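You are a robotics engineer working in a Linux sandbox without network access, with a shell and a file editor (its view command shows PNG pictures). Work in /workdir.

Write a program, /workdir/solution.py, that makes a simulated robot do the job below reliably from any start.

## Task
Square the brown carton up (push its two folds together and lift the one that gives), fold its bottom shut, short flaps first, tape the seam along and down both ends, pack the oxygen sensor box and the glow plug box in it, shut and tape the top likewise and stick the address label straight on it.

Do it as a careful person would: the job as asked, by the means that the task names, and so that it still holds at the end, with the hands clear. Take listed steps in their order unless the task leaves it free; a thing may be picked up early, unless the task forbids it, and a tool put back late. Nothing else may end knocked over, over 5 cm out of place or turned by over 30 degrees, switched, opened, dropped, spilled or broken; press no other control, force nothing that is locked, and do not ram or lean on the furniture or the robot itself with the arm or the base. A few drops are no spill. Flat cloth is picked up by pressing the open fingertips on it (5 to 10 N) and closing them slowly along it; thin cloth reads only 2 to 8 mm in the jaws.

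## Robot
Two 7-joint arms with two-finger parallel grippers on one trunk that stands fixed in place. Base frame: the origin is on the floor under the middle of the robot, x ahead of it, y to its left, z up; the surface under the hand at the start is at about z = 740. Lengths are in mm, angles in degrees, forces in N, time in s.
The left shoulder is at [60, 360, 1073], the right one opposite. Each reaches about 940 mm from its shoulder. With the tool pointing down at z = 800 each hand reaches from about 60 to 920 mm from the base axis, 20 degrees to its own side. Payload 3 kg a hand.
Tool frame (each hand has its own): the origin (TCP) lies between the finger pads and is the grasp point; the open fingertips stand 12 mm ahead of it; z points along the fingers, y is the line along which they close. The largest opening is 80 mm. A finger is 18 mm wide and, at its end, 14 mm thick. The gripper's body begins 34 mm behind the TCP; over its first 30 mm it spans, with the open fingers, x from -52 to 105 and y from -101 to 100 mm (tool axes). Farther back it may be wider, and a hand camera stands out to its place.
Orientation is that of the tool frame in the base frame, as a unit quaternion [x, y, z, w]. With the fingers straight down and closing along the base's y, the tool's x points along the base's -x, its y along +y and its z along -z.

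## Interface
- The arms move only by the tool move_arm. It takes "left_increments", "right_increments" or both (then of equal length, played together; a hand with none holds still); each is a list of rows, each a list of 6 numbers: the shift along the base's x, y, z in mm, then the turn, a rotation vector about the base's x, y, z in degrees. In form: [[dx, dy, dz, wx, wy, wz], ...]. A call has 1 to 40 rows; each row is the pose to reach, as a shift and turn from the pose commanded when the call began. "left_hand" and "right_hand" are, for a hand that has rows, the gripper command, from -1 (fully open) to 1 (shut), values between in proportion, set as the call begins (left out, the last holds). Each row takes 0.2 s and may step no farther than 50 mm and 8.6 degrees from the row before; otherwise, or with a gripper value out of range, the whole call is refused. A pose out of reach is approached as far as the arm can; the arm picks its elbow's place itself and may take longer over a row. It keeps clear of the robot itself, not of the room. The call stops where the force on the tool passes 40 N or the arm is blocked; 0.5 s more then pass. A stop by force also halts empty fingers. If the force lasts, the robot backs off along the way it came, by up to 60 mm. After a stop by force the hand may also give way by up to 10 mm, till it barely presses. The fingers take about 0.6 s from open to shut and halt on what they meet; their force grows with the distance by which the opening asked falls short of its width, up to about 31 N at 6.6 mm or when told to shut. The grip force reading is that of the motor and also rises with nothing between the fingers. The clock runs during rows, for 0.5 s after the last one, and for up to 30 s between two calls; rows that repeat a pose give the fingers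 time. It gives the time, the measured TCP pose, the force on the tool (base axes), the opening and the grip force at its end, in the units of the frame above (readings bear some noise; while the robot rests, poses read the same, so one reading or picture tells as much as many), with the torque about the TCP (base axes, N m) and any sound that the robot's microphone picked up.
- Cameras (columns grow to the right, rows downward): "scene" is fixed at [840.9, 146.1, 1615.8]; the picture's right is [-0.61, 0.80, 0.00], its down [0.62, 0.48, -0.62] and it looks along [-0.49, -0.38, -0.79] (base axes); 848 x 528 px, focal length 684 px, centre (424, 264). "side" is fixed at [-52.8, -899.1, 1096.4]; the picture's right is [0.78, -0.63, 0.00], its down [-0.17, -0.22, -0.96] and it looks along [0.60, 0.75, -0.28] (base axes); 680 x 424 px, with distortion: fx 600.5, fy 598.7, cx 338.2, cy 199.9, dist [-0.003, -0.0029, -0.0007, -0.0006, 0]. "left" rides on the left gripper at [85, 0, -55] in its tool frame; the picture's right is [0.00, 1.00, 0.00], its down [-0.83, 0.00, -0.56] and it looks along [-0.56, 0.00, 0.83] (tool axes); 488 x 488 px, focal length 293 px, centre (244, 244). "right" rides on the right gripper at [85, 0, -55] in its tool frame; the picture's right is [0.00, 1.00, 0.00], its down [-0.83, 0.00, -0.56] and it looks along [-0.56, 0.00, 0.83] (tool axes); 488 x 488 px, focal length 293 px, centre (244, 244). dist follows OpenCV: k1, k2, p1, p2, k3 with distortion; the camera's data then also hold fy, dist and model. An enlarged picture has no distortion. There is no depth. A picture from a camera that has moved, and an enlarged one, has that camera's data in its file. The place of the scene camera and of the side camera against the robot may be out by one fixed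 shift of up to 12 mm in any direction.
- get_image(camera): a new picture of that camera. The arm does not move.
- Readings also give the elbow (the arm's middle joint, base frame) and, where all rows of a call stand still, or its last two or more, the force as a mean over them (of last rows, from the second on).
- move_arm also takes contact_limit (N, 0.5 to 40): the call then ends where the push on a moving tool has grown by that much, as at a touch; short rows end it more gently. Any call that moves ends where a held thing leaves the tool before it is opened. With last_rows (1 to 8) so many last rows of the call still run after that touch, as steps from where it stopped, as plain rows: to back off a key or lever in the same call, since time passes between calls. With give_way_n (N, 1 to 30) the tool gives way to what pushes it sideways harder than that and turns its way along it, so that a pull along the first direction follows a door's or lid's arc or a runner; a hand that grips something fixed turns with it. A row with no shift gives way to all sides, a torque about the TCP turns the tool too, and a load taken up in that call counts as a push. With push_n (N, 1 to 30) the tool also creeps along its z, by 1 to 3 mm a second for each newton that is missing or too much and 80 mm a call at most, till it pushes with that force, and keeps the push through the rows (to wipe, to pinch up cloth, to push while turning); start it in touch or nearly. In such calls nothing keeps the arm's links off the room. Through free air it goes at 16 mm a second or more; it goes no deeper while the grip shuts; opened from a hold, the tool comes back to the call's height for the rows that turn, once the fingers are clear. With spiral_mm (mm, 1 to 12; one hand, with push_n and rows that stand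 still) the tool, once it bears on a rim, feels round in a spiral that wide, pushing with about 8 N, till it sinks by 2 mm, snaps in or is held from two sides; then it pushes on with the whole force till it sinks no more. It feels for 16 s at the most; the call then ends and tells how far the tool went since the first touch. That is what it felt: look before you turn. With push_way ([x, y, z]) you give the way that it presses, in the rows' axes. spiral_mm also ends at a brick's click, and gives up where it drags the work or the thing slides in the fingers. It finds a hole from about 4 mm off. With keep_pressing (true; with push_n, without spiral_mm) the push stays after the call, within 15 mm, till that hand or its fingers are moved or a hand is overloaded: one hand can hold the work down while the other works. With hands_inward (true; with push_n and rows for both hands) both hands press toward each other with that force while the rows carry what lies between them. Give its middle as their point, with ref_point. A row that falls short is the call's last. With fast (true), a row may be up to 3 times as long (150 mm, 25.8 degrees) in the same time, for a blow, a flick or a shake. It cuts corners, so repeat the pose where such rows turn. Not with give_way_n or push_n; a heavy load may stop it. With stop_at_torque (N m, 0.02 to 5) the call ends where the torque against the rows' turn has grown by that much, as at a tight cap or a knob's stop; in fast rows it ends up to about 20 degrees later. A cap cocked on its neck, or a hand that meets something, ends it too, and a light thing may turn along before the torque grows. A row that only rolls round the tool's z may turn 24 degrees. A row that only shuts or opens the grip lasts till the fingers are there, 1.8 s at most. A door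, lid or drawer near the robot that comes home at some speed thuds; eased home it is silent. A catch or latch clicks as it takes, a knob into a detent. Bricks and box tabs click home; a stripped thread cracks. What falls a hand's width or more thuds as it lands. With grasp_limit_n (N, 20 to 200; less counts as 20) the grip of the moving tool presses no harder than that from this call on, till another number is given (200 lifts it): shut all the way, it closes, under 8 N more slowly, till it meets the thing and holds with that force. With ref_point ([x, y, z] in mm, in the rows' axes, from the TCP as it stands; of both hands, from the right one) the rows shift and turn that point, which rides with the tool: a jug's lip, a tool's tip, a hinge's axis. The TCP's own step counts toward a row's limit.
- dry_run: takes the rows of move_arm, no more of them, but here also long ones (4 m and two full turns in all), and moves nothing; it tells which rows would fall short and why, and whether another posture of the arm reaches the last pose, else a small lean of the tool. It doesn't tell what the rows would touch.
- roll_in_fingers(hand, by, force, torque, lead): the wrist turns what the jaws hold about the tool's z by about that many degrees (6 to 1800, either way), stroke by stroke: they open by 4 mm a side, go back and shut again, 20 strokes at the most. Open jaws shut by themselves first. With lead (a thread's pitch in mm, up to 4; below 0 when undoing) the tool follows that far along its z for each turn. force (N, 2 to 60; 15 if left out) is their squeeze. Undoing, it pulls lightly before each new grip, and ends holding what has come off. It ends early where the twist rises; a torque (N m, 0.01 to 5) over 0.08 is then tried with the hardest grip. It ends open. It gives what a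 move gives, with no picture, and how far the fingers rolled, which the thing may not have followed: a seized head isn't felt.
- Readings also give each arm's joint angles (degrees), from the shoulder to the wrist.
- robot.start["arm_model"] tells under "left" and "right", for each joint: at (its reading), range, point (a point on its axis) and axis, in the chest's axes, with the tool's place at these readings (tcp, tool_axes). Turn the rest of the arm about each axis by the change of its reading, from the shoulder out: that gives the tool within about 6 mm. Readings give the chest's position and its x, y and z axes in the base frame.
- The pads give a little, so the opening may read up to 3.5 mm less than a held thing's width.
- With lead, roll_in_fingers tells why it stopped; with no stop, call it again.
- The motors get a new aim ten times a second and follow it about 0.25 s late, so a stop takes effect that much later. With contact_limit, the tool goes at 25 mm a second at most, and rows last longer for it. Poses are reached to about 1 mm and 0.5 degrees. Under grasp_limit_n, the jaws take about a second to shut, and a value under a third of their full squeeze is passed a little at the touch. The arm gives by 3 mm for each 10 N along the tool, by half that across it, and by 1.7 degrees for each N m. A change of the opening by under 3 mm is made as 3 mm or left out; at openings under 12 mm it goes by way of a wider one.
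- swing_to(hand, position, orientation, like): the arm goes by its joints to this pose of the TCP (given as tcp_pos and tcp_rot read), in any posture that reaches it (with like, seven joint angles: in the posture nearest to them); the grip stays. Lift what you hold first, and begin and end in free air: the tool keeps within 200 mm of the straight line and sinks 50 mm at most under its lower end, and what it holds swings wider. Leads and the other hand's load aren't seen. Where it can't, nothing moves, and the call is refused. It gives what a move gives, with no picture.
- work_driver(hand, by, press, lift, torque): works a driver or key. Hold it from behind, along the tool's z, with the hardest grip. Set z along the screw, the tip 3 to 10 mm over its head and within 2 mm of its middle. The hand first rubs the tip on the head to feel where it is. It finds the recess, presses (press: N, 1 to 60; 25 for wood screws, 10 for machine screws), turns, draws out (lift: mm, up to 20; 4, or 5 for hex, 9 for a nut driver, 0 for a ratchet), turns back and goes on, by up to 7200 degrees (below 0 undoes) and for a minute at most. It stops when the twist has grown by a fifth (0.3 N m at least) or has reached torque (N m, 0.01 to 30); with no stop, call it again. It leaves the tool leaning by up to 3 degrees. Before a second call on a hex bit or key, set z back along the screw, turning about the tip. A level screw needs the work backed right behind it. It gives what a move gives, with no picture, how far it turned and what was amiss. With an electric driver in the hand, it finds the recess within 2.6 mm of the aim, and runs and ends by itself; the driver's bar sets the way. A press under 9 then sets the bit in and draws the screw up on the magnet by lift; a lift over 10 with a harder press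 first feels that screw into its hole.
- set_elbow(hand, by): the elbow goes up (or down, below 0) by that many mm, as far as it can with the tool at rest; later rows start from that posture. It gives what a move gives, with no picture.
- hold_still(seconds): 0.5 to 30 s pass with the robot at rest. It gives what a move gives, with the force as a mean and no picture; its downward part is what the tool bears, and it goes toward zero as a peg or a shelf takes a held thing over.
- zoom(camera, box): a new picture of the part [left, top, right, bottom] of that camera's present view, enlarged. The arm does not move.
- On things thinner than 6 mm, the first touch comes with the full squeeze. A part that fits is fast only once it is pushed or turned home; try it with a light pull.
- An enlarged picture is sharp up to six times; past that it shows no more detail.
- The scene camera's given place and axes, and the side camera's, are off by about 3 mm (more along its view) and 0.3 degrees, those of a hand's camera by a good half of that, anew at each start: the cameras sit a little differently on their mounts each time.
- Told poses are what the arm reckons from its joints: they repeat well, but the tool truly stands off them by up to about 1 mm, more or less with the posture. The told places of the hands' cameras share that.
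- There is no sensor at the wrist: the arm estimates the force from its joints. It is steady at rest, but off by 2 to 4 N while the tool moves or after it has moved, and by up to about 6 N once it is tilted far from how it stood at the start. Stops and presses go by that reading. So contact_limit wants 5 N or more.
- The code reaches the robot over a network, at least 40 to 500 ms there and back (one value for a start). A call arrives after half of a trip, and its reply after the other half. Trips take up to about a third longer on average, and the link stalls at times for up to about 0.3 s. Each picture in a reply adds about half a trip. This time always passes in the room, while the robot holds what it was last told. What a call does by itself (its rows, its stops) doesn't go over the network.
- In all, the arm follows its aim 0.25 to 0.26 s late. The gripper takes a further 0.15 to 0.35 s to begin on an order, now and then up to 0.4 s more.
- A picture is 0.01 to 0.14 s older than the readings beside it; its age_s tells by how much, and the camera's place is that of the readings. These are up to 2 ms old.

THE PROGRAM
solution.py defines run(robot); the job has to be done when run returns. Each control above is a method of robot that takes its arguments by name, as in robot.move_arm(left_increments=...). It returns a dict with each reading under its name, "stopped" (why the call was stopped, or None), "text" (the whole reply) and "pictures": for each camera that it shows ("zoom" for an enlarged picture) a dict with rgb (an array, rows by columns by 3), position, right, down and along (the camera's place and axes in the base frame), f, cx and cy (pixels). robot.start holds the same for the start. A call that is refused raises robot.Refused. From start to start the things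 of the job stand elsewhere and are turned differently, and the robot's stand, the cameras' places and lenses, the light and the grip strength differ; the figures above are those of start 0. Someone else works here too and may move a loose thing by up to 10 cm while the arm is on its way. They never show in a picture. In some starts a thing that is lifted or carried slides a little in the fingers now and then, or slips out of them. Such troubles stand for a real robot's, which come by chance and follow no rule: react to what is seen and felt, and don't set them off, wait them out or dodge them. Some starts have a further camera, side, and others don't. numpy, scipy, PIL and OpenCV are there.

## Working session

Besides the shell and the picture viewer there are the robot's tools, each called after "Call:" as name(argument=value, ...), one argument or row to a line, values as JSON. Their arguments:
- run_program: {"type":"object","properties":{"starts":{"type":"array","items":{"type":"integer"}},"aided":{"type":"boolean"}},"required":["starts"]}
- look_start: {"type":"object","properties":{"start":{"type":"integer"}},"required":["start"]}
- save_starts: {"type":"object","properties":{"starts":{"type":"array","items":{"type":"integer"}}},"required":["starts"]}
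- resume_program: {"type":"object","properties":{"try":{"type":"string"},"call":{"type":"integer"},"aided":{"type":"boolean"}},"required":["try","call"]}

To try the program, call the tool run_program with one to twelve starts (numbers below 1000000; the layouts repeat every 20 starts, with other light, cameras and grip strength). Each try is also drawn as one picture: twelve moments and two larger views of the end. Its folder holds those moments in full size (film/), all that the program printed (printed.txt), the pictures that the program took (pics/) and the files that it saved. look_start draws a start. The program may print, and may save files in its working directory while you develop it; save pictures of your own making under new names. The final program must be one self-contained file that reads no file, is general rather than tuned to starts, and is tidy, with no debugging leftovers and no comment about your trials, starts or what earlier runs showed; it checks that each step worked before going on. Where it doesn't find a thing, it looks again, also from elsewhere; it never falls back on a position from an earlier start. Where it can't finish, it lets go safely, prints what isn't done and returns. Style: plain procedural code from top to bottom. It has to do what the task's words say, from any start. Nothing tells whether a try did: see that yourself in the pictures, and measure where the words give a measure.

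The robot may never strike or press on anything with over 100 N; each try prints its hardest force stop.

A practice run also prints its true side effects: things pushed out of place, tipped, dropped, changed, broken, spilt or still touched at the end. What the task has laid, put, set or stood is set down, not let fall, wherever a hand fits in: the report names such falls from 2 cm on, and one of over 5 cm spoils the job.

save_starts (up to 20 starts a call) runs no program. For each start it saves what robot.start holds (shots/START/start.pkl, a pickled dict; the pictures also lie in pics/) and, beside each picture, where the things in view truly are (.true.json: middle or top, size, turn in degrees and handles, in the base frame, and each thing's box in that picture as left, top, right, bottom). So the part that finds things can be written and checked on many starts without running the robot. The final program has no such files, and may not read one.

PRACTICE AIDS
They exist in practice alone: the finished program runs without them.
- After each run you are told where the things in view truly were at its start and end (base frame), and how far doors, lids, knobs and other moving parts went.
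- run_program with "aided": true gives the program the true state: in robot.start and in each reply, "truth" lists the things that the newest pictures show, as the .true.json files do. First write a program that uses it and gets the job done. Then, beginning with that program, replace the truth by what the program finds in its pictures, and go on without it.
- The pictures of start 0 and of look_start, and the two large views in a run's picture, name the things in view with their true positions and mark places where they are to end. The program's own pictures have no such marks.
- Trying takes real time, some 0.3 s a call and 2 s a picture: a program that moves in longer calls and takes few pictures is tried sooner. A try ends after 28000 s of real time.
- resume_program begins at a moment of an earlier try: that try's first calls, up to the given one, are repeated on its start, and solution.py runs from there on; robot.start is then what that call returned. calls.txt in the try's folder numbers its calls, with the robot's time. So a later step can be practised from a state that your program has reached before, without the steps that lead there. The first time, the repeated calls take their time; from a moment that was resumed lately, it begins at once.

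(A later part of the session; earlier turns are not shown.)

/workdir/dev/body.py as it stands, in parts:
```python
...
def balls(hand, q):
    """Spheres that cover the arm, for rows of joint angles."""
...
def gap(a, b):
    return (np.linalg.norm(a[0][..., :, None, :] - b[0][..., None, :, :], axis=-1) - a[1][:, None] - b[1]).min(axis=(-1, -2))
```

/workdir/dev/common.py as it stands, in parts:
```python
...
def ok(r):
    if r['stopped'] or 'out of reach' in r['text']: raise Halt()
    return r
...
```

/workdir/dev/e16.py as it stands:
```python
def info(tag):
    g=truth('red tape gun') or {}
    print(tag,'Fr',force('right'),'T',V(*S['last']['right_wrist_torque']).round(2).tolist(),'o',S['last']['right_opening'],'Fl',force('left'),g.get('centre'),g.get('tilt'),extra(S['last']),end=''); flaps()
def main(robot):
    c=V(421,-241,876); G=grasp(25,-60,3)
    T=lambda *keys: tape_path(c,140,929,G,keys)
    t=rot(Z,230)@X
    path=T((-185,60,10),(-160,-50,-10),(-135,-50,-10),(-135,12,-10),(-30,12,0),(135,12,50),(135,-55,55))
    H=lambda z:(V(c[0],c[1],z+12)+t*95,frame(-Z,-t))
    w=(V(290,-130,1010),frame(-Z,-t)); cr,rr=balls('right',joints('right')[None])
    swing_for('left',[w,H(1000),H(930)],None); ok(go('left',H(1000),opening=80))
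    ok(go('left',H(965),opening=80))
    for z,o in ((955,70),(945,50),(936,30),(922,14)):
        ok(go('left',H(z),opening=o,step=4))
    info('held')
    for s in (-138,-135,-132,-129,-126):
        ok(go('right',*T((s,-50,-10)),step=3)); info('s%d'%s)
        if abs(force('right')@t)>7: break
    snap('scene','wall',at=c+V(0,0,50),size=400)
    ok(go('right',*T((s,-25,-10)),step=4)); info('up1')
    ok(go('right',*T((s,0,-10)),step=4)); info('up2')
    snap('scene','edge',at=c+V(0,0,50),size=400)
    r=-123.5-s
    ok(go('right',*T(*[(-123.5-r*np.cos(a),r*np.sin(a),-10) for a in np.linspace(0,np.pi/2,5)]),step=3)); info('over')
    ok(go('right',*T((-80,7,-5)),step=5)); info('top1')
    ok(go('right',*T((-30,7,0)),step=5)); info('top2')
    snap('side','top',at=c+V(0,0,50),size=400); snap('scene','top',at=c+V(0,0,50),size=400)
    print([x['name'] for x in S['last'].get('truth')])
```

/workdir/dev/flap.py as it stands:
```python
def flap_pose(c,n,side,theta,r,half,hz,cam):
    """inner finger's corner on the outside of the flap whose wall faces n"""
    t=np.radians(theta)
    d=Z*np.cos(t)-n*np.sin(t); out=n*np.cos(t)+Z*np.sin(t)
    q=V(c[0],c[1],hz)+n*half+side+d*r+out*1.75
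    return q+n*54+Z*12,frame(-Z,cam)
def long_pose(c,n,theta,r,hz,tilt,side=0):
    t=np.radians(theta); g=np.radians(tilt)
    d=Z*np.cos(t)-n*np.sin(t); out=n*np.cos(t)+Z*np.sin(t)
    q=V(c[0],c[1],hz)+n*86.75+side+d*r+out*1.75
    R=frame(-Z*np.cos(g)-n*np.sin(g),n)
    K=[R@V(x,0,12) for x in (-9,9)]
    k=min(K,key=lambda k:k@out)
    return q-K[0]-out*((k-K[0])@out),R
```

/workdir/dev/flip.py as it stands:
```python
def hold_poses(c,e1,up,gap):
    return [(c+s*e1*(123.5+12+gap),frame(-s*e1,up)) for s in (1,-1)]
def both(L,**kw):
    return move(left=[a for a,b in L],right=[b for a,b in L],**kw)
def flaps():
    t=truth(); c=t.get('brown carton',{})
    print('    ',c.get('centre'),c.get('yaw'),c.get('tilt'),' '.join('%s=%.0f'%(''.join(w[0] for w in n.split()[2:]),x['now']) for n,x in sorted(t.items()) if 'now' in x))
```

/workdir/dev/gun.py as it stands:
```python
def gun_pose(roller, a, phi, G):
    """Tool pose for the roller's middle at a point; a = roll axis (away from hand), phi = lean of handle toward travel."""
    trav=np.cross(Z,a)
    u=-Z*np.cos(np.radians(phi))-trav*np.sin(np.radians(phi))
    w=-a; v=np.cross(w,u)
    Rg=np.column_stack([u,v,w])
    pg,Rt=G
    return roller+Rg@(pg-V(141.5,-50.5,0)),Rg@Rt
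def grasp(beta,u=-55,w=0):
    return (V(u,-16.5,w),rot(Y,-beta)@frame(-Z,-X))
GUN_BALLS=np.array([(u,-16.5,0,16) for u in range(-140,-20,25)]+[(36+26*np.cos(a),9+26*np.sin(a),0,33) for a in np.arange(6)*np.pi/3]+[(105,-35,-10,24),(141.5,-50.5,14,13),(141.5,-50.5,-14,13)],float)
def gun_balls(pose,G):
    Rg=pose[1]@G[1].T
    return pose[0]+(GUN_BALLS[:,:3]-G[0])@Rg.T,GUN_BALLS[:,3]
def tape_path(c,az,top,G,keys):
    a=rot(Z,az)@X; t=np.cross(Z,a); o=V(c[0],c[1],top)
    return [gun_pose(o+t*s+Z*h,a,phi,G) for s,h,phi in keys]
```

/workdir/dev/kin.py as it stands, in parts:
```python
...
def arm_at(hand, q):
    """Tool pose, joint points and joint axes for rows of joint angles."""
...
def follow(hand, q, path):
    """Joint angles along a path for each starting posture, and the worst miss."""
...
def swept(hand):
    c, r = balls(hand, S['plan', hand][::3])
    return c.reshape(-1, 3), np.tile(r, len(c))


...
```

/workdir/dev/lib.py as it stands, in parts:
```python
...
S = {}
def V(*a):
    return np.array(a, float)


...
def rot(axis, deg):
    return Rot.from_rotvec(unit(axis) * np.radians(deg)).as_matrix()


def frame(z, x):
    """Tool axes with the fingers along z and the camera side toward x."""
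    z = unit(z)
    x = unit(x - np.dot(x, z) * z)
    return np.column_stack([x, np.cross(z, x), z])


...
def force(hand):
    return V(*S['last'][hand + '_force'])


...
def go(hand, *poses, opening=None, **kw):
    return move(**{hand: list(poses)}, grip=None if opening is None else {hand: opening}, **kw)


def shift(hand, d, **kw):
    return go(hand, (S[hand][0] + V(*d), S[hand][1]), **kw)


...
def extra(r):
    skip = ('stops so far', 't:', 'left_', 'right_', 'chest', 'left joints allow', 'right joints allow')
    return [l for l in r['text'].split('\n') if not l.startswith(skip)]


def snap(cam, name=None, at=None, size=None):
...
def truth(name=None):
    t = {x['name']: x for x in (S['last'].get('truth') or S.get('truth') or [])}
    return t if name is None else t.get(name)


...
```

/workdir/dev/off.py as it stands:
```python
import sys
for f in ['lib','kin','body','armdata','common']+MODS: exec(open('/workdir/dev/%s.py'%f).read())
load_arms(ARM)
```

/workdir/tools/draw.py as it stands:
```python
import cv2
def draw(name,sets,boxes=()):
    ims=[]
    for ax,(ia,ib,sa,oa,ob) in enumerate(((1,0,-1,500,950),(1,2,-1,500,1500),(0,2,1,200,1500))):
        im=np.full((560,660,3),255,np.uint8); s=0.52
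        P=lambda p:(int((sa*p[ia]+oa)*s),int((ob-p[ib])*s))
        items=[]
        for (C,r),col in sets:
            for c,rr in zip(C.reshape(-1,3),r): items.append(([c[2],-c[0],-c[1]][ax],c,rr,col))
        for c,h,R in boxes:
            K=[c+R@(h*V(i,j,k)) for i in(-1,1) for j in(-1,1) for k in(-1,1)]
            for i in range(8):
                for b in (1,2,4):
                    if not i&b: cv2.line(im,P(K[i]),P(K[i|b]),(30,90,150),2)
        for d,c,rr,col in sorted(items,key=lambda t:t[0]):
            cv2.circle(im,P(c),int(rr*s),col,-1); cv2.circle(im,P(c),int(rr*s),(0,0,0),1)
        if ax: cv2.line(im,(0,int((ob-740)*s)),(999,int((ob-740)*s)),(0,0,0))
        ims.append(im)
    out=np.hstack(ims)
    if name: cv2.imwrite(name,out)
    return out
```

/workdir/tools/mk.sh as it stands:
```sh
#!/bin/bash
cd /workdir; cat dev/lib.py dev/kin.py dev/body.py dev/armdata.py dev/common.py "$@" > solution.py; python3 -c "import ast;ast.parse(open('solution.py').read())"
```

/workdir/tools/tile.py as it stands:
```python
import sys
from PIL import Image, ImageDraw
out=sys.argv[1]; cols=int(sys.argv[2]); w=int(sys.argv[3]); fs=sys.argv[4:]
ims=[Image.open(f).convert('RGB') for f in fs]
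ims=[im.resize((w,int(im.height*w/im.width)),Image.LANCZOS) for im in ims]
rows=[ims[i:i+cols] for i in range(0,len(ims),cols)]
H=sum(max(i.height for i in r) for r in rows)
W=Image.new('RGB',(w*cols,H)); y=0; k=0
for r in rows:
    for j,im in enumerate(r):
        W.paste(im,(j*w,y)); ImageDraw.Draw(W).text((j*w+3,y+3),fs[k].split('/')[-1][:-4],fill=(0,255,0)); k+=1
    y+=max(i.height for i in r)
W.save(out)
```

Call:
resume_program(
  try="035_start4",
  call=87,
  aided=false,
)

```text
start 4: the program ran to its end; ended at 243 s after 12 calls; force stops 0; side effects: order gun is still touched; picture: runs/036_start4/film.png
truly, at the start (base frame, mm): brown carton middle [370.0, -165.0, 742.0], turned -90.0 degrees; oxygen sensor box middle [310.0, 40.0, 760.0], turned -2.0 degrees; brown carton inside top [325.0, -165.0, 828.0], turned -90.0 degrees; glow plug box middle [283.0, 150.0, 757.0], turned -118.0 degrees; address label middle [485.0, 90.0, 815.0], turned -90.0 degrees; brown carton back top flap middle [464.0, -335.0, 752.0], turned to 0.0 degrees (shut 90.0, open 0.0); leaflet middle [769.0, -250.0, 873.0], turned -90.0 degrees; brown carton back wall middle [370.0, -335.0, 752.0], turned to 178.0 degrees (shut 90.0, open 0.0); red tape gun middle [384.0, -586.0, 769.0], turned 10.0 degrees; brown carton front top flap middle [464.0, -165.0, 742.0], turned to 0.0 degrees (shut 90.0, open 0.0); label feeder middle [511.0, 90.0, 777.0], turned -90.0 degrees; brown carton left top flap middle [460.0, -130.0, 749.0], turned to 0.0 degrees (shut 90.0, open 0.0); brown carton back bottom flap middle [276.0, -335.0, 752.0], turned to 0.0 degrees (shut 90.0, open 0.0); brown carton left wall middle [370.0, -130.0, 749.0], turned to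 2.0 degrees (shut 90.0, open 0.0); brown carton front bottom flap middle [276.0, -165.0, 742.0], turned to 0.0 degrees (shut 90.0, open 0.0)
truly, at the end (base frame, mm): brown carton middle [354.0, -185.0, 876.0], turned -130.0 degrees; oxygen sensor box middle [310.0, 40.0, 760.0], turned -2.0 degrees; brown carton inside top [421.0, -240.0, 921.0], turned -130.0 degrees; glow plug box middle [283.0, 150.0, 757.0], turned -118.0 degrees; address label middle [485.0, 90.0, 815.0], turned -90.0 degrees; brown carton front bottom flap middle [380.0, -206.0, 954.0], turned to 51.1 degrees (shut 90.0, open 0.0); red tape gun middle [563.0, -72.0, 1010.0], turned -132.0 degrees; brown carton right bottom flap middle [371.0, -301.0, 925.0], turned to 87.7 degrees (shut 90.0, open 0.0); brown carton back bottom flap middle [462.0, -274.0, 954.0], turned to 51.9 degrees (shut 90.0, open 0.0); brown carton left bottom flap middle [471.0, -180.0, 925.0], turned to 87.5 degrees (shut 90.0, open 0.0); brown carton right wall middle [343.0, -334.0, 876.0], turned to 89.7 degrees (shut 90.0, open 0.0); brown carton left wall middle [499.0, -147.0, 876.0], turned to 89.7 degrees (shut 90.0, open 0.0); brown carton front top flap middle [355.0, -185.0, 783.0], turned to 0.8 degrees (shut 90.0, open 0.0); brown carton right top flap middle [343.0, -334.0, 787.0], turned to 0.0 degrees (shut 90.0, open 0.0); brown carton left top flap middle [499.0, -147.0, 787.0], turned to 0.0 degrees (shut 90.0, open 0.0); label feeder middle [511.0, 90.0, 777.0], turned -90.0 degrees
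truly, parts that move: brown carton back top flap turns from 90 (shut) to 0 (open) degrees: 0 at the start, 0 to 0 on the way, 0 at the end; brown carton back wall turns from 90 (shut) to 0 (open) degrees: 178 at the start, 90.3 to 178 on the way, 90.3 at the end; brown carton front top flap turns from 90 (shut) to 0 (open) degrees: 0 at the start, 0 to 0.8 on the way, 0.8 at the end; brown carton left top flap turns from 90 (shut) to 0 (open) degrees: 0 at the start, 0 to 0 on the way, 0 at the end; brown carton back bottom flap turns from 90 (shut) to 0 (open) degrees: 0 at the start, 0 to 51.9 on the way, 51.9 at the end; brown carton left wall turns from 90 (shut) to 0 (open) degrees: 2 at the start, 2 to 89.7 on the way, 89.7 at the end; brown carton front bottom flap turns from 90 (shut) to 0 (open) degrees: 0 at the start, 0 to 51.1 on the way, 51.1 at the end; brown carton left bottom flap turns from 90 (shut) to 0 (open) degrees: 87.5 at the start, 87.5 to 87.5 on the way, 87.5 at the end
[ 41.3  16.1  26.  108.3  -8.3  57.6 -59. ] [  2.6  30.5  13.   86.3  42.5 108.3  60.3] [155.0, 228.1, 1356.0] [287.9, -331.1, 1305.2]
-5.879529797461558 35 9 [ 315.9 -198.7 1245.9] [ 275.6 -278.  1310.8]
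[[60.0, 360.0, 1073.0], [60.0, 360.0, 1073.0], [126.0, 302.0, 1377.0], [156.0, 228.0, 1356.0], [287.0, -116.0, 1218.0], [287.0, -116.0, 1218.0], [316.0, -198.0, 1111.0]]
[[60.0, -360.0, 1073.0], [60.0, -360.0, 1073.0], [220.0, -353.0, 1345.0], [289.0, -331.0, 1305.0], [656.0, -229.0, 1210.0], [656.0, -229.0, 1210.0], [635.0, -133.0, 1113.0]]
(30, -80, 0) left hand would fall short: row 1 (row 1: the arm would meet the other arm; short by 85.0 mm and 0.0 degrees; no clear posture reaches the last pose from here; it does with the tool turned by [-15.0, 
(30, -80, -30) left hand would fall short: row 1 (row 1: the arm would meet the other arm; short by 91.0 mm and 0.0 degrees; no clear posture reaches the last pose from here; it does with the tool turned by [-15.0, 
(30, -80, -60) every row is in reach
(30, -80, -90) every row is in reach
(0, -40, 0) left hand would fall short: row 1 (row 1: the arm would meet the other arm; short by 40.0 mm and 0.0 degrees; no clear posture reaches the last pose from here; it does with the tool turned by [-15.0, 
(0, -20, 0) left hand would fall short: row 1 (row 1: the arm would meet the other arm; short by 20.0 mm and 0.0 degrees; no clear posture reaches the last pose from here; it does with the tool turned by [-10.0, 
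(0, -10, 0) left hand would fall short: row 1 (row 1: the arm would meet the other arm; short by 10.0 mm and 0.0 degrees; no clear posture reaches the last pose from here; it does with the tool turned by [10.0, 1
(0, 0, 10) left hand would fall short: row 1 (row 1: the arm would meet the other arm; short by 10.0 mm and 0.0 degrees; no clear posture reaches the last pose from here; it does with the tool turned by [10.0, 1
(0, 0, 30) left hand would fall short: row 1 (row 1: the arm would meet the other arm; short by 30.0 mm and 0.0 degrees; no clear posture reaches the last pose from here; it does with the tool turned by [-10.0, 
(40, 0, 0) every row is in reach
```

```bash
cd /workdir
cat > out/o5.py <<'E'
MODS=['flip','gun']; exec(open('/workdir/dev/off.py').read()); exec(open('/workdir/tools/draw.py').read())
c=V(421,-241,876); G=grasp(25,-60,3); T=lambda *keys: tape_path(c,140,929,G,keys); t=rot(Z,230)@X
H=lambda z:(V(c[0],c[1],z+12)+t*95,frame(-Z,-t))
ql=V(41.3,16.1,26,108.3,-8.3,57.6,-59); qr=V(2.6,30.5,13,86.3,42.5,108.3,60.3)
p,R,_,_=arm_at('left',ql[None]); rows,_=follow('left',ql[None],[(p[0],R[0]),H(985),H(925)]); S['plan','left']=rows[:,0]; B=swept('left')
for k in ((-185,110,20),(-185,150,30),(-185,180,45),(-185,200,10)):
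    rows,m=follow('right',qr[None],T((-145,-50,-10),(-185,-30,-5),(-185,60,10),k)); print(k,m,rows[-1].round(),gap(balls('right',rows[-1]),B))
E
python3 out/o5.py
```

```text
(-185, 110, 20) [0.] [[ -7.   8.  14.  97.  54. 114.  39.]] [40.]
(-185, 150, 30) [0.] [[-10.   1.  12. 102.  58. 116.  30.]] [38.6]
(-185, 180, 45) [0.] [[-13.  -7.   8. 111.  61. 118.  14.]] [29.5]
(-185, 200, 10) [0.] [[ -4.  17.  15.  72.  57. 122.  64.]] [58.7]
```

```bash
cd /workdir; python3 - <<'E'
s=open('dev/e16.py').read()
a=s.index("    H=lambda z"); b=s.index("    ok(go('left',H(965)")
s=s[:a]+"""    H=lambda z:(V(c[0],c[1],z+12)+t*95,frame(-Z,-t))
    ok(go('right',*T((-175,-30,-5),(-185,60,10),(-185,110,20))))
    ok(go('left',H(985),opening=80))
"""+s[b:]
s=s.replace("    info('held')\n","    ok(go('right',*path[:2],*T((-145,-50,-10)),step=15)); info('held')\n")
open('dev/e16.py','w').write(s)
E
tools/mk.sh dev/flip.py dev/flap.py dev/gun.py dev/e16.py
```

```text
(no output)
```

Call:
resume_program(
  try="035_start4",
  call=87,
  aided=true,
)

```text
start 4: the program ran to its end; ended at 274 s after 23 calls; force stops 0; side effects: order carton back bottom is still touched; order carton front bottom is still touched; order gun is still touched; picture: runs/037_start4/film.png
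truly, at the start (base frame, mm): brown carton middle [370.0, -165.0, 742.0], turned -90.0 degrees; oxygen sensor box middle [310.0, 40.0, 760.0], turned -2.0 degrees; brown carton inside top [325.0, -165.0, 828.0], turned -90.0 degrees; glow plug box middle [283.0, 150.0, 757.0], turned -118.0 degrees; address label middle [485.0, 90.0, 815.0], turned -90.0 degrees; brown carton back top flap middle [464.0, -335.0, 752.0], turned to 0.0 degrees (shut 90.0, open 0.0); leaflet middle [769.0, -250.0, 873.0], turned -90.0 degrees; brown carton back wall middle [370.0, -335.0, 752.0], turned to 178.0 degrees (shut 90.0, open 0.0); red tape gun middle [384.0, -586.0, 769.0], turned 10.0 degrees; brown carton front top flap middle [464.0, -165.0, 742.0], turned to 0.0 degrees (shut 90.0, open 0.0); label feeder middle [511.0, 90.0, 777.0], turned -90.0 degrees; brown carton left top flap middle [460.0, -130.0, 749.0], turned to 0.0 degrees (shut 90.0, open 0.0); brown carton back bottom flap middle [276.0, -335.0, 752.0], turned to 0.0 degrees (shut 90.0, open 0.0); brown carton left wall middle [370.0, -130.0, 749.0], turned to 2.0 degrees (shut 90.0, open 0.0); brown carton front bottom flap middle [276.0, -165.0, 742.0], turned to 0.0 degrees (shut 90.0, open 0.0)
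truly, at the end (base frame, mm): brown carton middle [354.0, -186.0, 876.0], turned -130.0 degrees; oxygen sensor box middle [310.0, 40.0, 760.0], turned -2.0 degrees; brown carton inside top [420.0, -242.0, 921.0], turned -130.0 degrees; glow plug box middle [283.0, 150.0, 757.0], turned -118.0 degrees; address label middle [485.0, 90.0, 815.0], turned -90.0 degrees; brown carton right bottom flap middle [370.0, -302.0, 922.0], turned to 91.6 degrees (shut 90.0, open 0.0); brown carton right wall middle [342.0, -335.0, 876.0], turned to 89.9 degrees (shut 90.0, open 0.0); red tape gun middle [486.0, -164.0, 1091.0], turned 44.0 degrees; brown carton back bottom flap middle [454.0, -270.0, 927.0], turned to 90.3 degrees (shut 90.0, open 0.0); brown carton front bottom flap middle [387.0, -214.0, 927.0], turned to 90.4 degrees (shut 90.0, open 0.0); brown carton right top flap middle [342.0, -335.0, 787.0], turned to 0.0 degrees (shut 90.0, open 0.0); brown carton left bottom flap middle [471.0, -182.0, 922.0], turned to 91.6 degrees (shut 90.0, open 0.0); brown carton front top flap middle [354.0, -186.0, 783.0], turned to 0.6 degrees (shut 90.0, open 0.0); brown carton left wall middle [499.0, -149.0, 876.0], turned to 89.9 degrees (shut 90.0, open 0.0); brown carton left top flap middle [499.0, -149.0, 787.0], turned to 0.0 degrees (shut 90.0, open 0.0); leaflet middle [769.0, -250.0, 873.0], turned -90.0 degrees
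truly, parts that move: brown carton back top flap turns from 90 (shut) to 0 (open) degrees: 0 at the start, 0 to 0 on the way, 0 at the end; brown carton back wall turns from 90 (shut) to 0 (open) degrees: 178 at the start, 90.1 to 178 on the way, 90.1 at the end; brown carton front top flap turns from 90 (shut) to 0 (open) degrees: 0 at the start, 0 to 0.8 on the way, 0.6 at the end; brown carton left top flap turns from 90 (shut) to 0 (open) degrees: 0 at the start, 0 to 0 on the way, 0 at the end; brown carton back bottom flap turns from 90 (shut) to 0 (open) degrees: 0 at the start, 0 to 90.3 on the way, 90.3 at the end; brown carton left wall turns from 90 (shut) to 0 (open) degrees: 2 at the start, 2 to 89.9 on the way, 89.9 at the end; brown carton front bottom flap turns from 90 (shut) to 0 (open) degrees: 0 at the start, 0 to 90.4 on the way, 90.4 at the end; brown carton left bottom flap turns from 90 (shut) to 0 (open) degrees: 87.5 at the start, 87.5 to 91.6 on the way, 91.6 at the end
held Fr [ 0.7  2.7 -0.3] T [-0.45, -0.34, 0.37] o 22.0 Fl [ 0.7  1.9 11.8] [561.0, -73.0, 1010.0] 90 []     [355.0, -185.0, 876.0] -130.0 90 bbf=90 bw=90 fbf=90 ftf=0 lbf=90 ltf=0 lw=90 rbf=90 rtf=0 rw=90
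s-138 Fr [2.5 2.8 0. ] T [-0.41, -0.22, 0.57] o 22.0 Fl [ 0.7  1.6 11.9] [557.0, -78.0, 1010.0] 90 []     [355.0, -185.0, 876.0] -130.0 90 bbf=90 bw=90 fbf=90 ftf=0 lbf=90 ltf=0 lw=90 rbf=90 rtf=0 rw=90
s-135 Fr [ 2.8  3.4 -0.1] T [-0.4, -0.23, 0.58] o 22.0 Fl [ 0.8  1.7 11.8] [556.0, -80.0, 1010.0] 90 []     [355.0, -185.0, 876.0] -130.0 90 bbf=90 bw=90 fbf=90 ftf=0 lbf=90 ltf=0 lw=90 rbf=90 rtf=0 rw=90
s-132 Fr [3.6 4.9 0.2] T [0.0, -0.4, 0.54] o 22.0 Fl [ 0.6  1.  11.5] [555.0, -81.0, 1010.0] 90 []     [355.0, -185.0, 876.0] -130.0 90 bbf=90 bw=90 fbf=90 ftf=0 lbf=90 ltf=0 lw=90 rbf=90 rtf=0 rw=90
s-129 Fr [4.  5.9 0.2] T [0.18, -0.74, 0.49] o 22.0 Fl [ 0.4  0.3 11.7] [554.0, -83.0, 1011.0] 90 ['heard: rip']     [355.0, -185.0, 877.0] -130.0 90 bbf=90 bw=90 fbf=90 ftf=0 lbf=90 ltf=0 lw=90 rbf=90 rtf=0 rw=90
up1 Fr [3.  5.1 0.2] T [0.21, -1.01, 0.1] o 22.0 Fl [-0.2 -1.1 11.4] [554.0, -83.0, 1036.0] 90 ['heard: rip']     [354.0, -185.0, 877.0] -130.0 90 bbf=90 fbf=90 ftf=1 lbf=90 ltf=0 lw=90 rbf=90 rtf=0 rw=90
up2 Fr [2.5 3.5 1.3] T [0.14, -0.78, 0.01] o 22.0 Fl [ 0.1  2.2 12.2] [553.0, -83.0, 1061.0] 90 ['heard: rip']     [355.0, -185.0, 876.0] -130.0 90 bbf=90 fbf=90 ftf=1 lbf=90 ltf=0 lw=90 rbf=90 rtf=0 rw=90
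over Fr [1.4 3.9 1.6] T [-0.03, -0.62, 0.1] o 22.0 Fl [ 0.1  2.2 12. ] [549.0, -88.0, 1067.0] 90 []     [355.0, -185.0, 876.0] -130.0 90 bbf=90 fbf=90 ftf=1 lbf=90 ltf=0 lw=90 rbf=90 rtf=0 rw=90
top1 Fr [6.4 8.7 9.5] T [0.84, -1.08, 0.18] o 25.5 Fl [ 0.   0.8 11.6] [522.0, -118.0, 1082.0] 90 []     [354.0, -185.0, 876.0] -130.0 90 bbf=90 fbf=90 ftf=1 lbf=90 ltf=0 lw=90 rbf=90 rtf=0 rw=90
top2 Fr [ 2.5  1.8 15.5] T [0.24, -0.62, 0.26] o 29.3 Fl [-0.3  0.3 11.3] [486.0, -164.0, 1091.0] 86 []     [354.0, -186.0, 876.0] -130.0 90 bbf=90 fbf=90 ftf=1 lbf=91 ltf=0 lw=90 rbf=91 rtf=0 rw=90
['brown carton', 'oxygen sensor box', 'brown carton inside', 'glow plug box', 'address label', 'brown carton right bottom flap', 'brown carton right wall', 'red tape gun', 'brown carton back bottom flap', 'brown carton front bottom flap', 'brown carton right top flap', 'brown carton left bottom flap', 'brown carton front top flap', 'brown carton left wall', 'brown carton left top flap', 'leaflet']
```

```bash
cd /workdir; ls runs/037*/v*png; sed -n 88,112p runs/037*/calls.txt | tr '\n' ';'; python3 tools/tile.py out/t.png 2 760 runs/037*/v0*.png
```

```text
runs/037_start4/v01_wall.png
runs/037_start4/v02_edge.png
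runs/037_start4/v03_top.png
runs/037_start4/v04_top.png
88 239.9 s move_arm;89 241.5 s move_arm;90 242.6 s move_arm;91 244.0 s move_arm;92 245.4 s move_arm;93 246.8 s move_arm;94 248.5 s move_arm;95 252.3 s move_arm;96 253.7 s move_arm;97 254.8 s move_arm;98 256.0 s move_arm;99 257.2 s move_arm;100 257.6 s get_image;101 258.0 s zoom;102 260.7 s move_arm;103 263.0 s move_arm;104 263.3 s zoom;105 265.5 s move_arm;106 269.0 s move_arm;107 272.6 s move_arm;108 272.9 s get_image;109 273.4 s zoom;110 274.0 s zoom;
```

View /workdir/out/t.png

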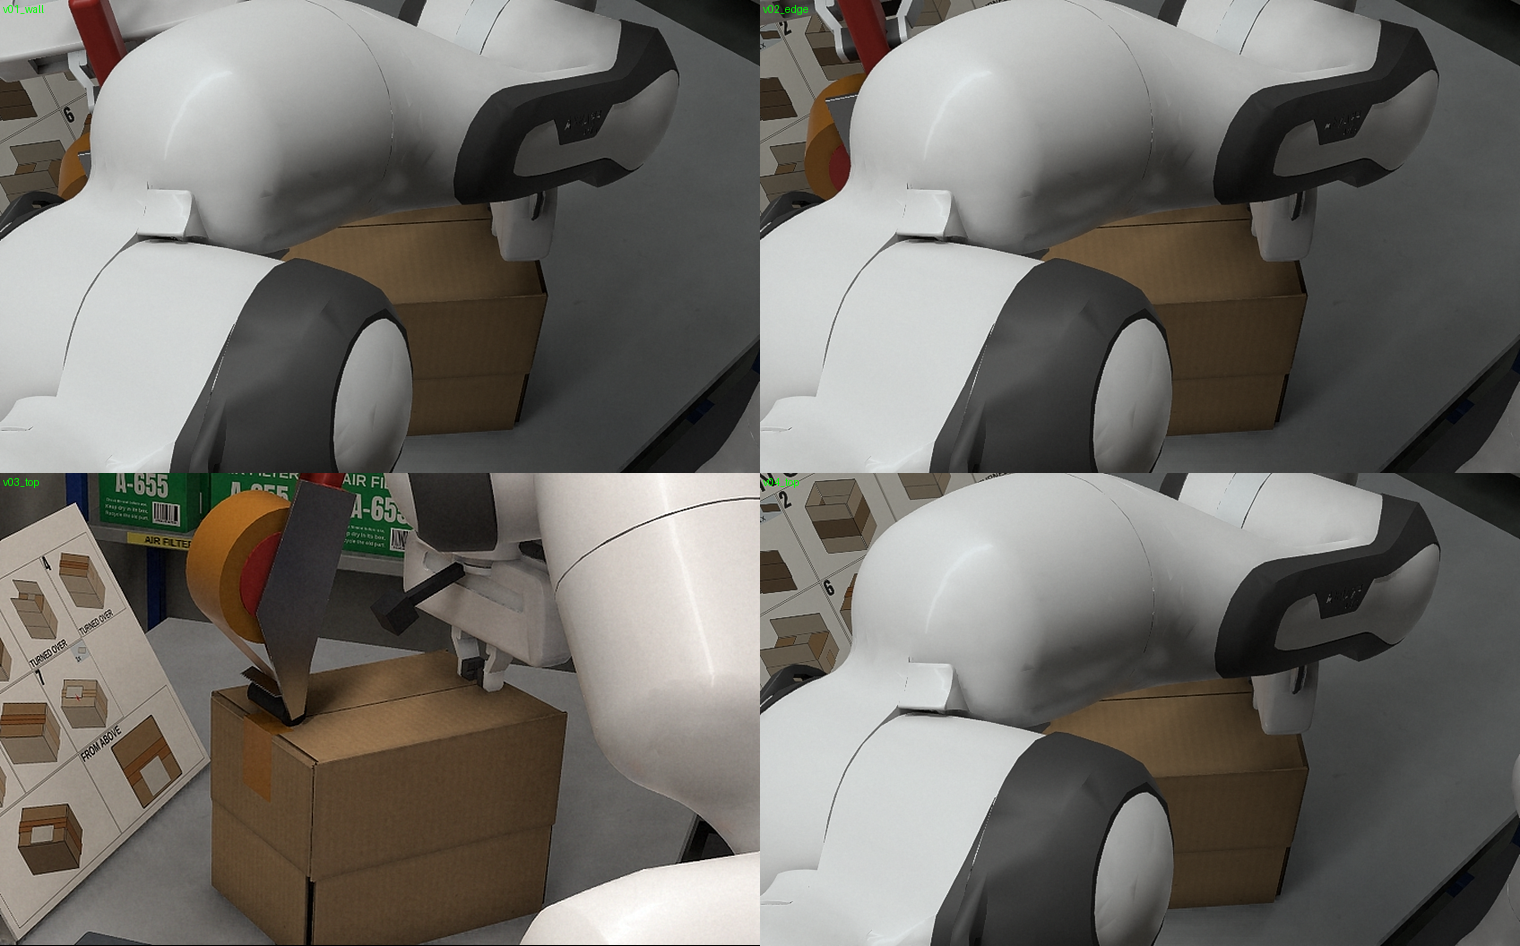

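```bash
cd /workdir
cat > dev/e18.py <<'E'
def info(tag):
    g=truth('red tape gun') or {}; t=rot(Z,230)@X; F=force('right'); L=force('left')
    print(tag,'Fr t%.1f z%.1f'%(F@t,F[2]),'o',S['last']['right_opening'],'Fl t%.1f z%.1f'%(L@t,L[2]),g.get('handles'),g.get('foot_top_z'),extra(S['last']),end=''); 
    tr=truth(); print([tr[n]['now'] for n in ('brown carton front bottom flap','brown carton back bottom flap') if n in tr],truth('brown carton')['centre'])
def main(robot):
    c=V(421,-241,876); G=grasp(25,-60,3)
    T=lambda *keys: tape_path(c,140,929,G,keys)
    t=rot(Z,230)@X
    for k in ((-129,6,-10),(-127,11,-10),(-122,15,-10),(-118,15,-10),(-118,13,-10),(-118,11,-10),(-105,11,-8),(-90,11,-6),(-75,10,-4),(-60,9,-2),(-45,9,0),(-30,9,0)):
        ok(go('right',*T(k),step=4)); info(str(k))
    snap('side','top',at=c+V(0,0,50),size=330)
    for dz in (6,6,8,10):
        ok(shift('left',(0,0,dz),step=4)); info('left up')
    snap('side','top',at=c+V(0,0,50),size=330)
E
tools/mk.sh dev/flip.py dev/flap.py dev/gun.py dev/e18.py
```

```text
(no output)
```

Call:
resume_program(
  try="037_start4",
  call=103,
  aided=true,
)

```text
start 4: the program ran to its end; ended at 289 s after 19 calls; force stops 0; side effects: order carton back bottom is still touched; order carton front bottom is still touched; picture: runs/038_start4/film.png
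truly, at the start (base frame, mm): brown carton middle [370.0, -165.0, 742.0], turned -90.0 degrees; oxygen sensor box middle [310.0, 40.0, 760.0], turned -2.0 degrees; brown carton inside top [325.0, -165.0, 828.0], turned -90.0 degrees; glow plug box middle [283.0, 150.0, 757.0], turned -118.0 degrees; address label middle [485.0, 90.0, 815.0], turned -90.0 degrees; brown carton back top flap middle [464.0, -335.0, 752.0], turned to 0.0 degrees (shut 90.0, open 0.0); leaflet middle [769.0, -250.0, 873.0], turned -90.0 degrees; brown carton back wall middle [370.0, -335.0, 752.0], turned to 178.0 degrees (shut 90.0, open 0.0); red tape gun middle [384.0, -586.0, 769.0], turned 10.0 degrees; brown carton front top flap middle [464.0, -165.0, 742.0], turned to 0.0 degrees (shut 90.0, open 0.0); label feeder middle [511.0, 90.0, 777.0], turned -90.0 degrees; brown carton left top flap middle [460.0, -130.0, 749.0], turned to 0.0 degrees (shut 90.0, open 0.0); brown carton back bottom flap middle [276.0, -335.0, 752.0], turned to 0.0 degrees (shut 90.0, open 0.0); brown carton left wall middle [370.0, -130.0, 749.0], turned to 2.0 degrees (shut 90.0, open 0.0); brown carton front bottom flap middle [276.0, -165.0, 742.0], turned to 0.0 degrees (shut 90.0, open 0.0)
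truly, at the end (base frame, mm): brown carton middle [354.0, -186.0, 876.0], turned -130.0 degrees; oxygen sensor box middle [310.0, 40.0, 760.0], turned -2.0 degrees; brown carton inside top [421.0, -241.0, 921.0], turned -130.0 degrees; glow plug box middle [283.0, 150.0, 757.0], turned -118.0 degrees; address label middle [485.0, 90.0, 815.0], turned -90.0 degrees; brown carton right bottom flap middle [370.0, -302.0, 924.0], turned to 88.6 degrees (shut 90.0, open 0.0); brown carton right wall middle [342.0, -335.0, 876.0], turned to 89.9 degrees (shut 90.0, open 0.0); brown carton back bottom flap middle [456.0, -271.0, 943.0], turned to 69.1 degrees (shut 90.0, open 0.0); brown carton front bottom flap middle [385.0, -212.0, 942.0], turned to 69.4 degrees (shut 90.0, open 0.0); brown carton back wall middle [487.0, -297.0, 876.0], turned to 90.1 degrees (shut 90.0, open 0.0); brown carton left bottom flap middle [471.0, -181.0, 924.0], turned to 88.6 degrees (shut 90.0, open 0.0); brown carton right top flap middle [342.0, -335.0, 787.0], turned to 0.0 degrees (shut 90.0, open 0.0); brown carton front top flap middle [354.0, -186.0, 783.0], turned to 0.5 degrees (shut 90.0, open 0.0); brown carton left wall middle [499.0, -148.0, 876.0], turned to 89.9 degrees (shut 90.0, open 0.0); brown carton left top flap middle [500.0, -148.0, 787.0], turned to -1.0 degrees (shut 90.0, open 0.0); leaflet middle [769.0, -251.0, 873.0], turned -90.0 degrees
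truly, parts that move: brown carton back top flap turns from 90 (shut) to 0 (open) degrees: 0 at the start, 0 to 0 on the way, 0 at the end; brown carton back wall turns from 90 (shut) to 0 (open) degrees: 178 at the start, 90.1 to 178 on the way, 90.1 at the end; brown carton front top flap turns from 90 (shut) to 0 (open) degrees: 0 at the start, 0 to 0.8 on the way, 0.5 at the end; brown carton left top flap turns from 90 (shut) to 0 (open) degrees: 0 at the start, -1 to 0 on the way, -1 at the end; brown carton back bottom flap turns from 90 (shut) to 0 (open) degrees: 0 at the start, 0 to 90.3 on the way, 69.1 at the end; brown carton left wall turns from 90 (shut) to 0 (open) degrees: 2 at the start, 2 to 89.9 on the way, 89.9 at the end; brown carton front bottom flap turns from 90 (shut) to 0 (open) degrees: 0 at the start, 0 to 90.3 on the way, 69.4 at the end; brown carton left bottom flap turns from 90 (shut) to 0 (open) degrees: 87.5 at the start, 87.5 to 90 on the way, 88.6 at the end
(-129, 6, -10) Fr t-1.9 z3.8 o 0.0 Fl t-1.3 z4.6 None None [][88.4, 88.3] [354.0, -186.0, 876.0]
(-127, 11, -10) Fr t-1.9 z2.1 o 0.0 Fl t-0.7 z4.7 None None [][88.4, 88.3] [354.0, -186.0, 876.0]
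(-122, 15, -10) Fr t-0.8 z3.1 o 0.0 Fl t-1.2 z4.4 None None [][88.4, 88.3] [354.0, -186.0, 876.0]
(-118, 15, -10) Fr t-1.8 z4.0 o 0.0 Fl t-1.1 z4.6 None None [][88.4, 88.3] [354.0, -186.0, 876.0]
(-118, 13, -10) Fr t-1.5 z4.2 o 0.0 Fl t-0.8 z4.3 None None [][88.4, 88.3] [354.0, -186.0, 876.0]
(-118, 11, -10) Fr t-1.2 z4.5 o 0.0 Fl t-0.8 z4.4 None None [][88.4, 88.3] [354.0, -186.0, 876.0]
(-105, 11, -8) Fr t-2.2 z4.1 o 0.0 Fl t-1.0 z4.3 None None [][88.4, 88.3] [354.0, -186.0, 876.0]
(-90, 11, -6) Fr t-2.5 z4.7 o 0.0 Fl t-1.2 z4.3 None None [][88.4, 88.3] [354.0, -186.0, 876.0]
(-75, 10, -4) Fr t-1.6 z4.0 o 0.0 Fl t-1.4 z4.3 None None [][88.4, 88.3] [354.0, -186.0, 876.0]
(-60, 9, -2) Fr t-0.9 z3.1 o 0.0 Fl t-1.1 z4.5 None None [][88.4, 88.3] [354.0, -186.0, 876.0]
(-45, 9, 0) Fr t-1.7 z3.1 o 0.0 Fl t-0.8 z4.4 None None [][88.4, 88.3] [354.0, -186.0, 876.0]
(-30, 9, 0) Fr t-0.5 z4.1 o 0.0 Fl t-0.9 z4.5 None None [][88.4, 88.3] [354.0, -186.0, 876.0]
left up Fr t-0.5 z4.1 o 0.0 Fl t-0.9 z4.1 None None [][84.9, 84.7] [354.0, -186.0, 876.0]
left up Fr t-0.4 z4.1 o 0.0 Fl t-0.4 z3.3 None None [][81.3, 81.0] [354.0, -186.0, 876.0]
left up Fr t-0.5 z4.0 o 0.0 Fl t-1.3 z1.1 None None [][75.7, 75.4] [354.0, -186.0, 876.0]
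left up Fr t-0.4 z4.1 o 0.0 Fl t-1.5 z1.5 None None [][69.4, 69.1] [354.0, -186.0, 876.0]
```

```bash
cd /workdir; sed -n 84,106p runs/038*/calls.txt | tr '\n' ';'; echo; sed -n 84,106p runs/037*/calls.txt | tr '\n' ';'; ls runs/038*/ runs/038*/film; python3 tools/tile.py out/t.png 2 700 runs/038*/v01*.png runs/038*/film/00*
```

```text
84 229.0 s swing_to;85 232.8 s move_arm;86 236.2 s swing_to;87 237.6 s move_arm;88 239.9 s move_arm;89 241.5 s move_arm;90 242.6 s move_arm;91 244.0 s move_arm;92 245.4 s move_arm;93 246.8 s move_arm;94 248.5 s move_arm;95 252.2 s move_arm;96 253.6 s move_arm;97 254.7 s move_arm;98 255.9 s move_arm;99 257.2 s move_arm;100 257.5 s get_image;101 257.9 s zoom;102 260.6 s move_arm;103 262.9 s move_arm;104 264.6 s move_arm;105 265.8 s move_arm;106 267.0 s move_arm;
84 229.0 s swing_to;85 232.8 s move_arm;86 236.2 s swing_to;87 237.6 s move_arm;88 239.9 s move_arm;89 241.5 s move_arm;90 242.6 s move_arm;91 244.0 s move_arm;92 245.4 s move_arm;93 246.8 s move_arm;94 248.5 s move_arm;95 252.3 s move_arm;96 253.7 s move_arm;97 254.8 s move_arm;98 256.0 s move_arm;99 257.2 s move_arm;100 257.6 s get_image;101 258.0 s zoom;102 260.7 s move_arm;103 263.0 s move_arm;104 263.3 s zoom;105 265.5 s move_arm;106 269.0 s move_arm;runs/038_start4/:
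calls.txt
film
film.png
pics
printed.txt
solution.py
v01_top.json
v01_top.png
v02_top.json
v02_top.png

runs/038_start4/film:
00_229s.png
01_229s.png
02_242s.png
03_242s.png
04_255s.png
05_255s.png
06_269s.png
07_269s.png
08_284s.png
09_284s.png
10_289s.png
11_289s.png
```

View /workdir/out/t.png

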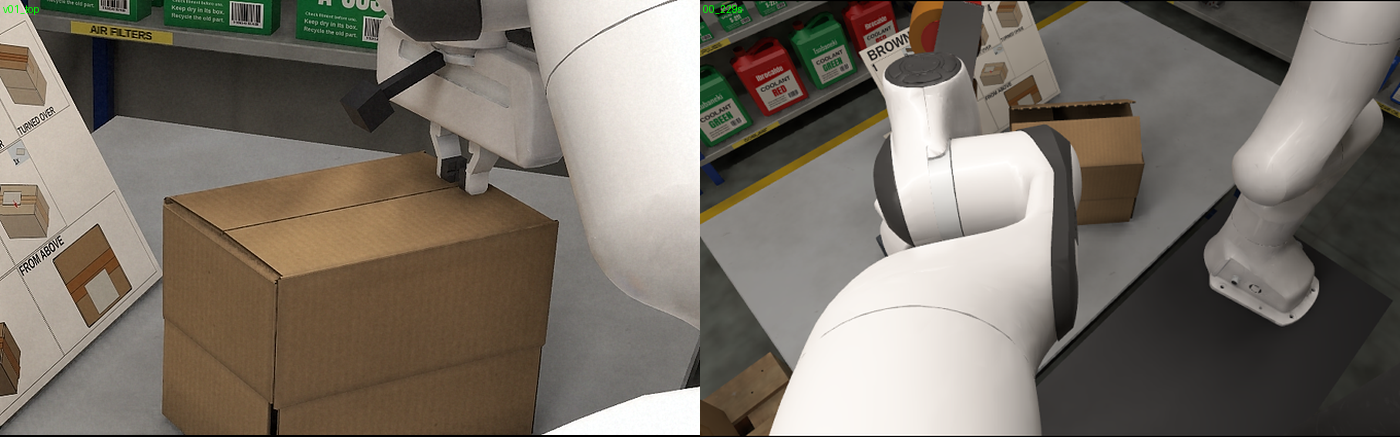

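View /workdir/runs/038_start4/film.png

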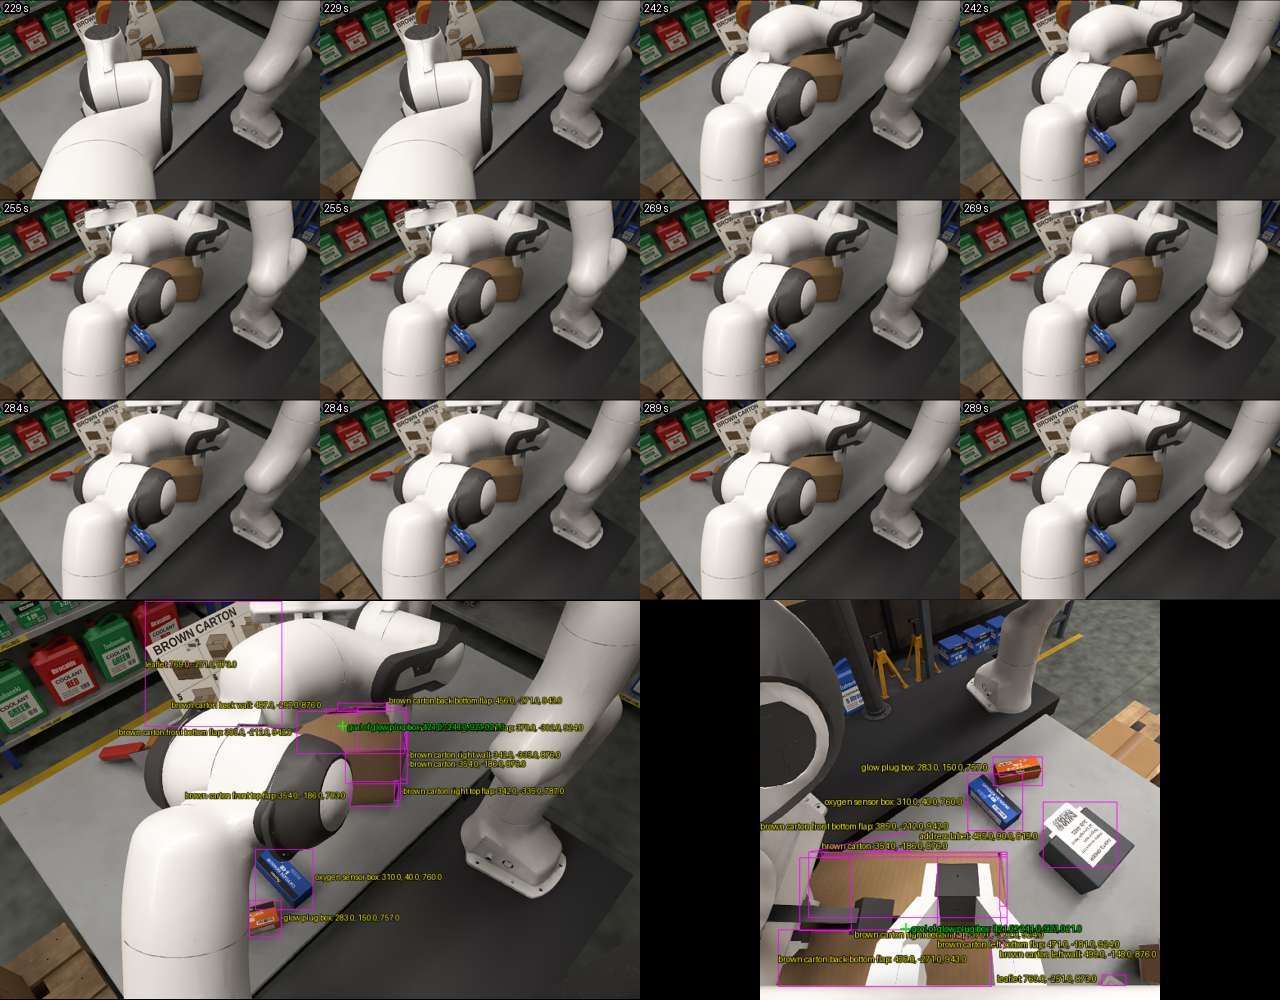

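```bash
cd /workdir
sed -i "s/    for k in ((-129,6,-10)/    if S['last']['right_opening']<10: return\n    for k in ((-129,0,-10),(-129,6,-10)/" dev/e18.py; tools/mk.sh dev/flip.py dev/flap.py dev/gun.py dev/e18.py
```

```text
(no output)
```

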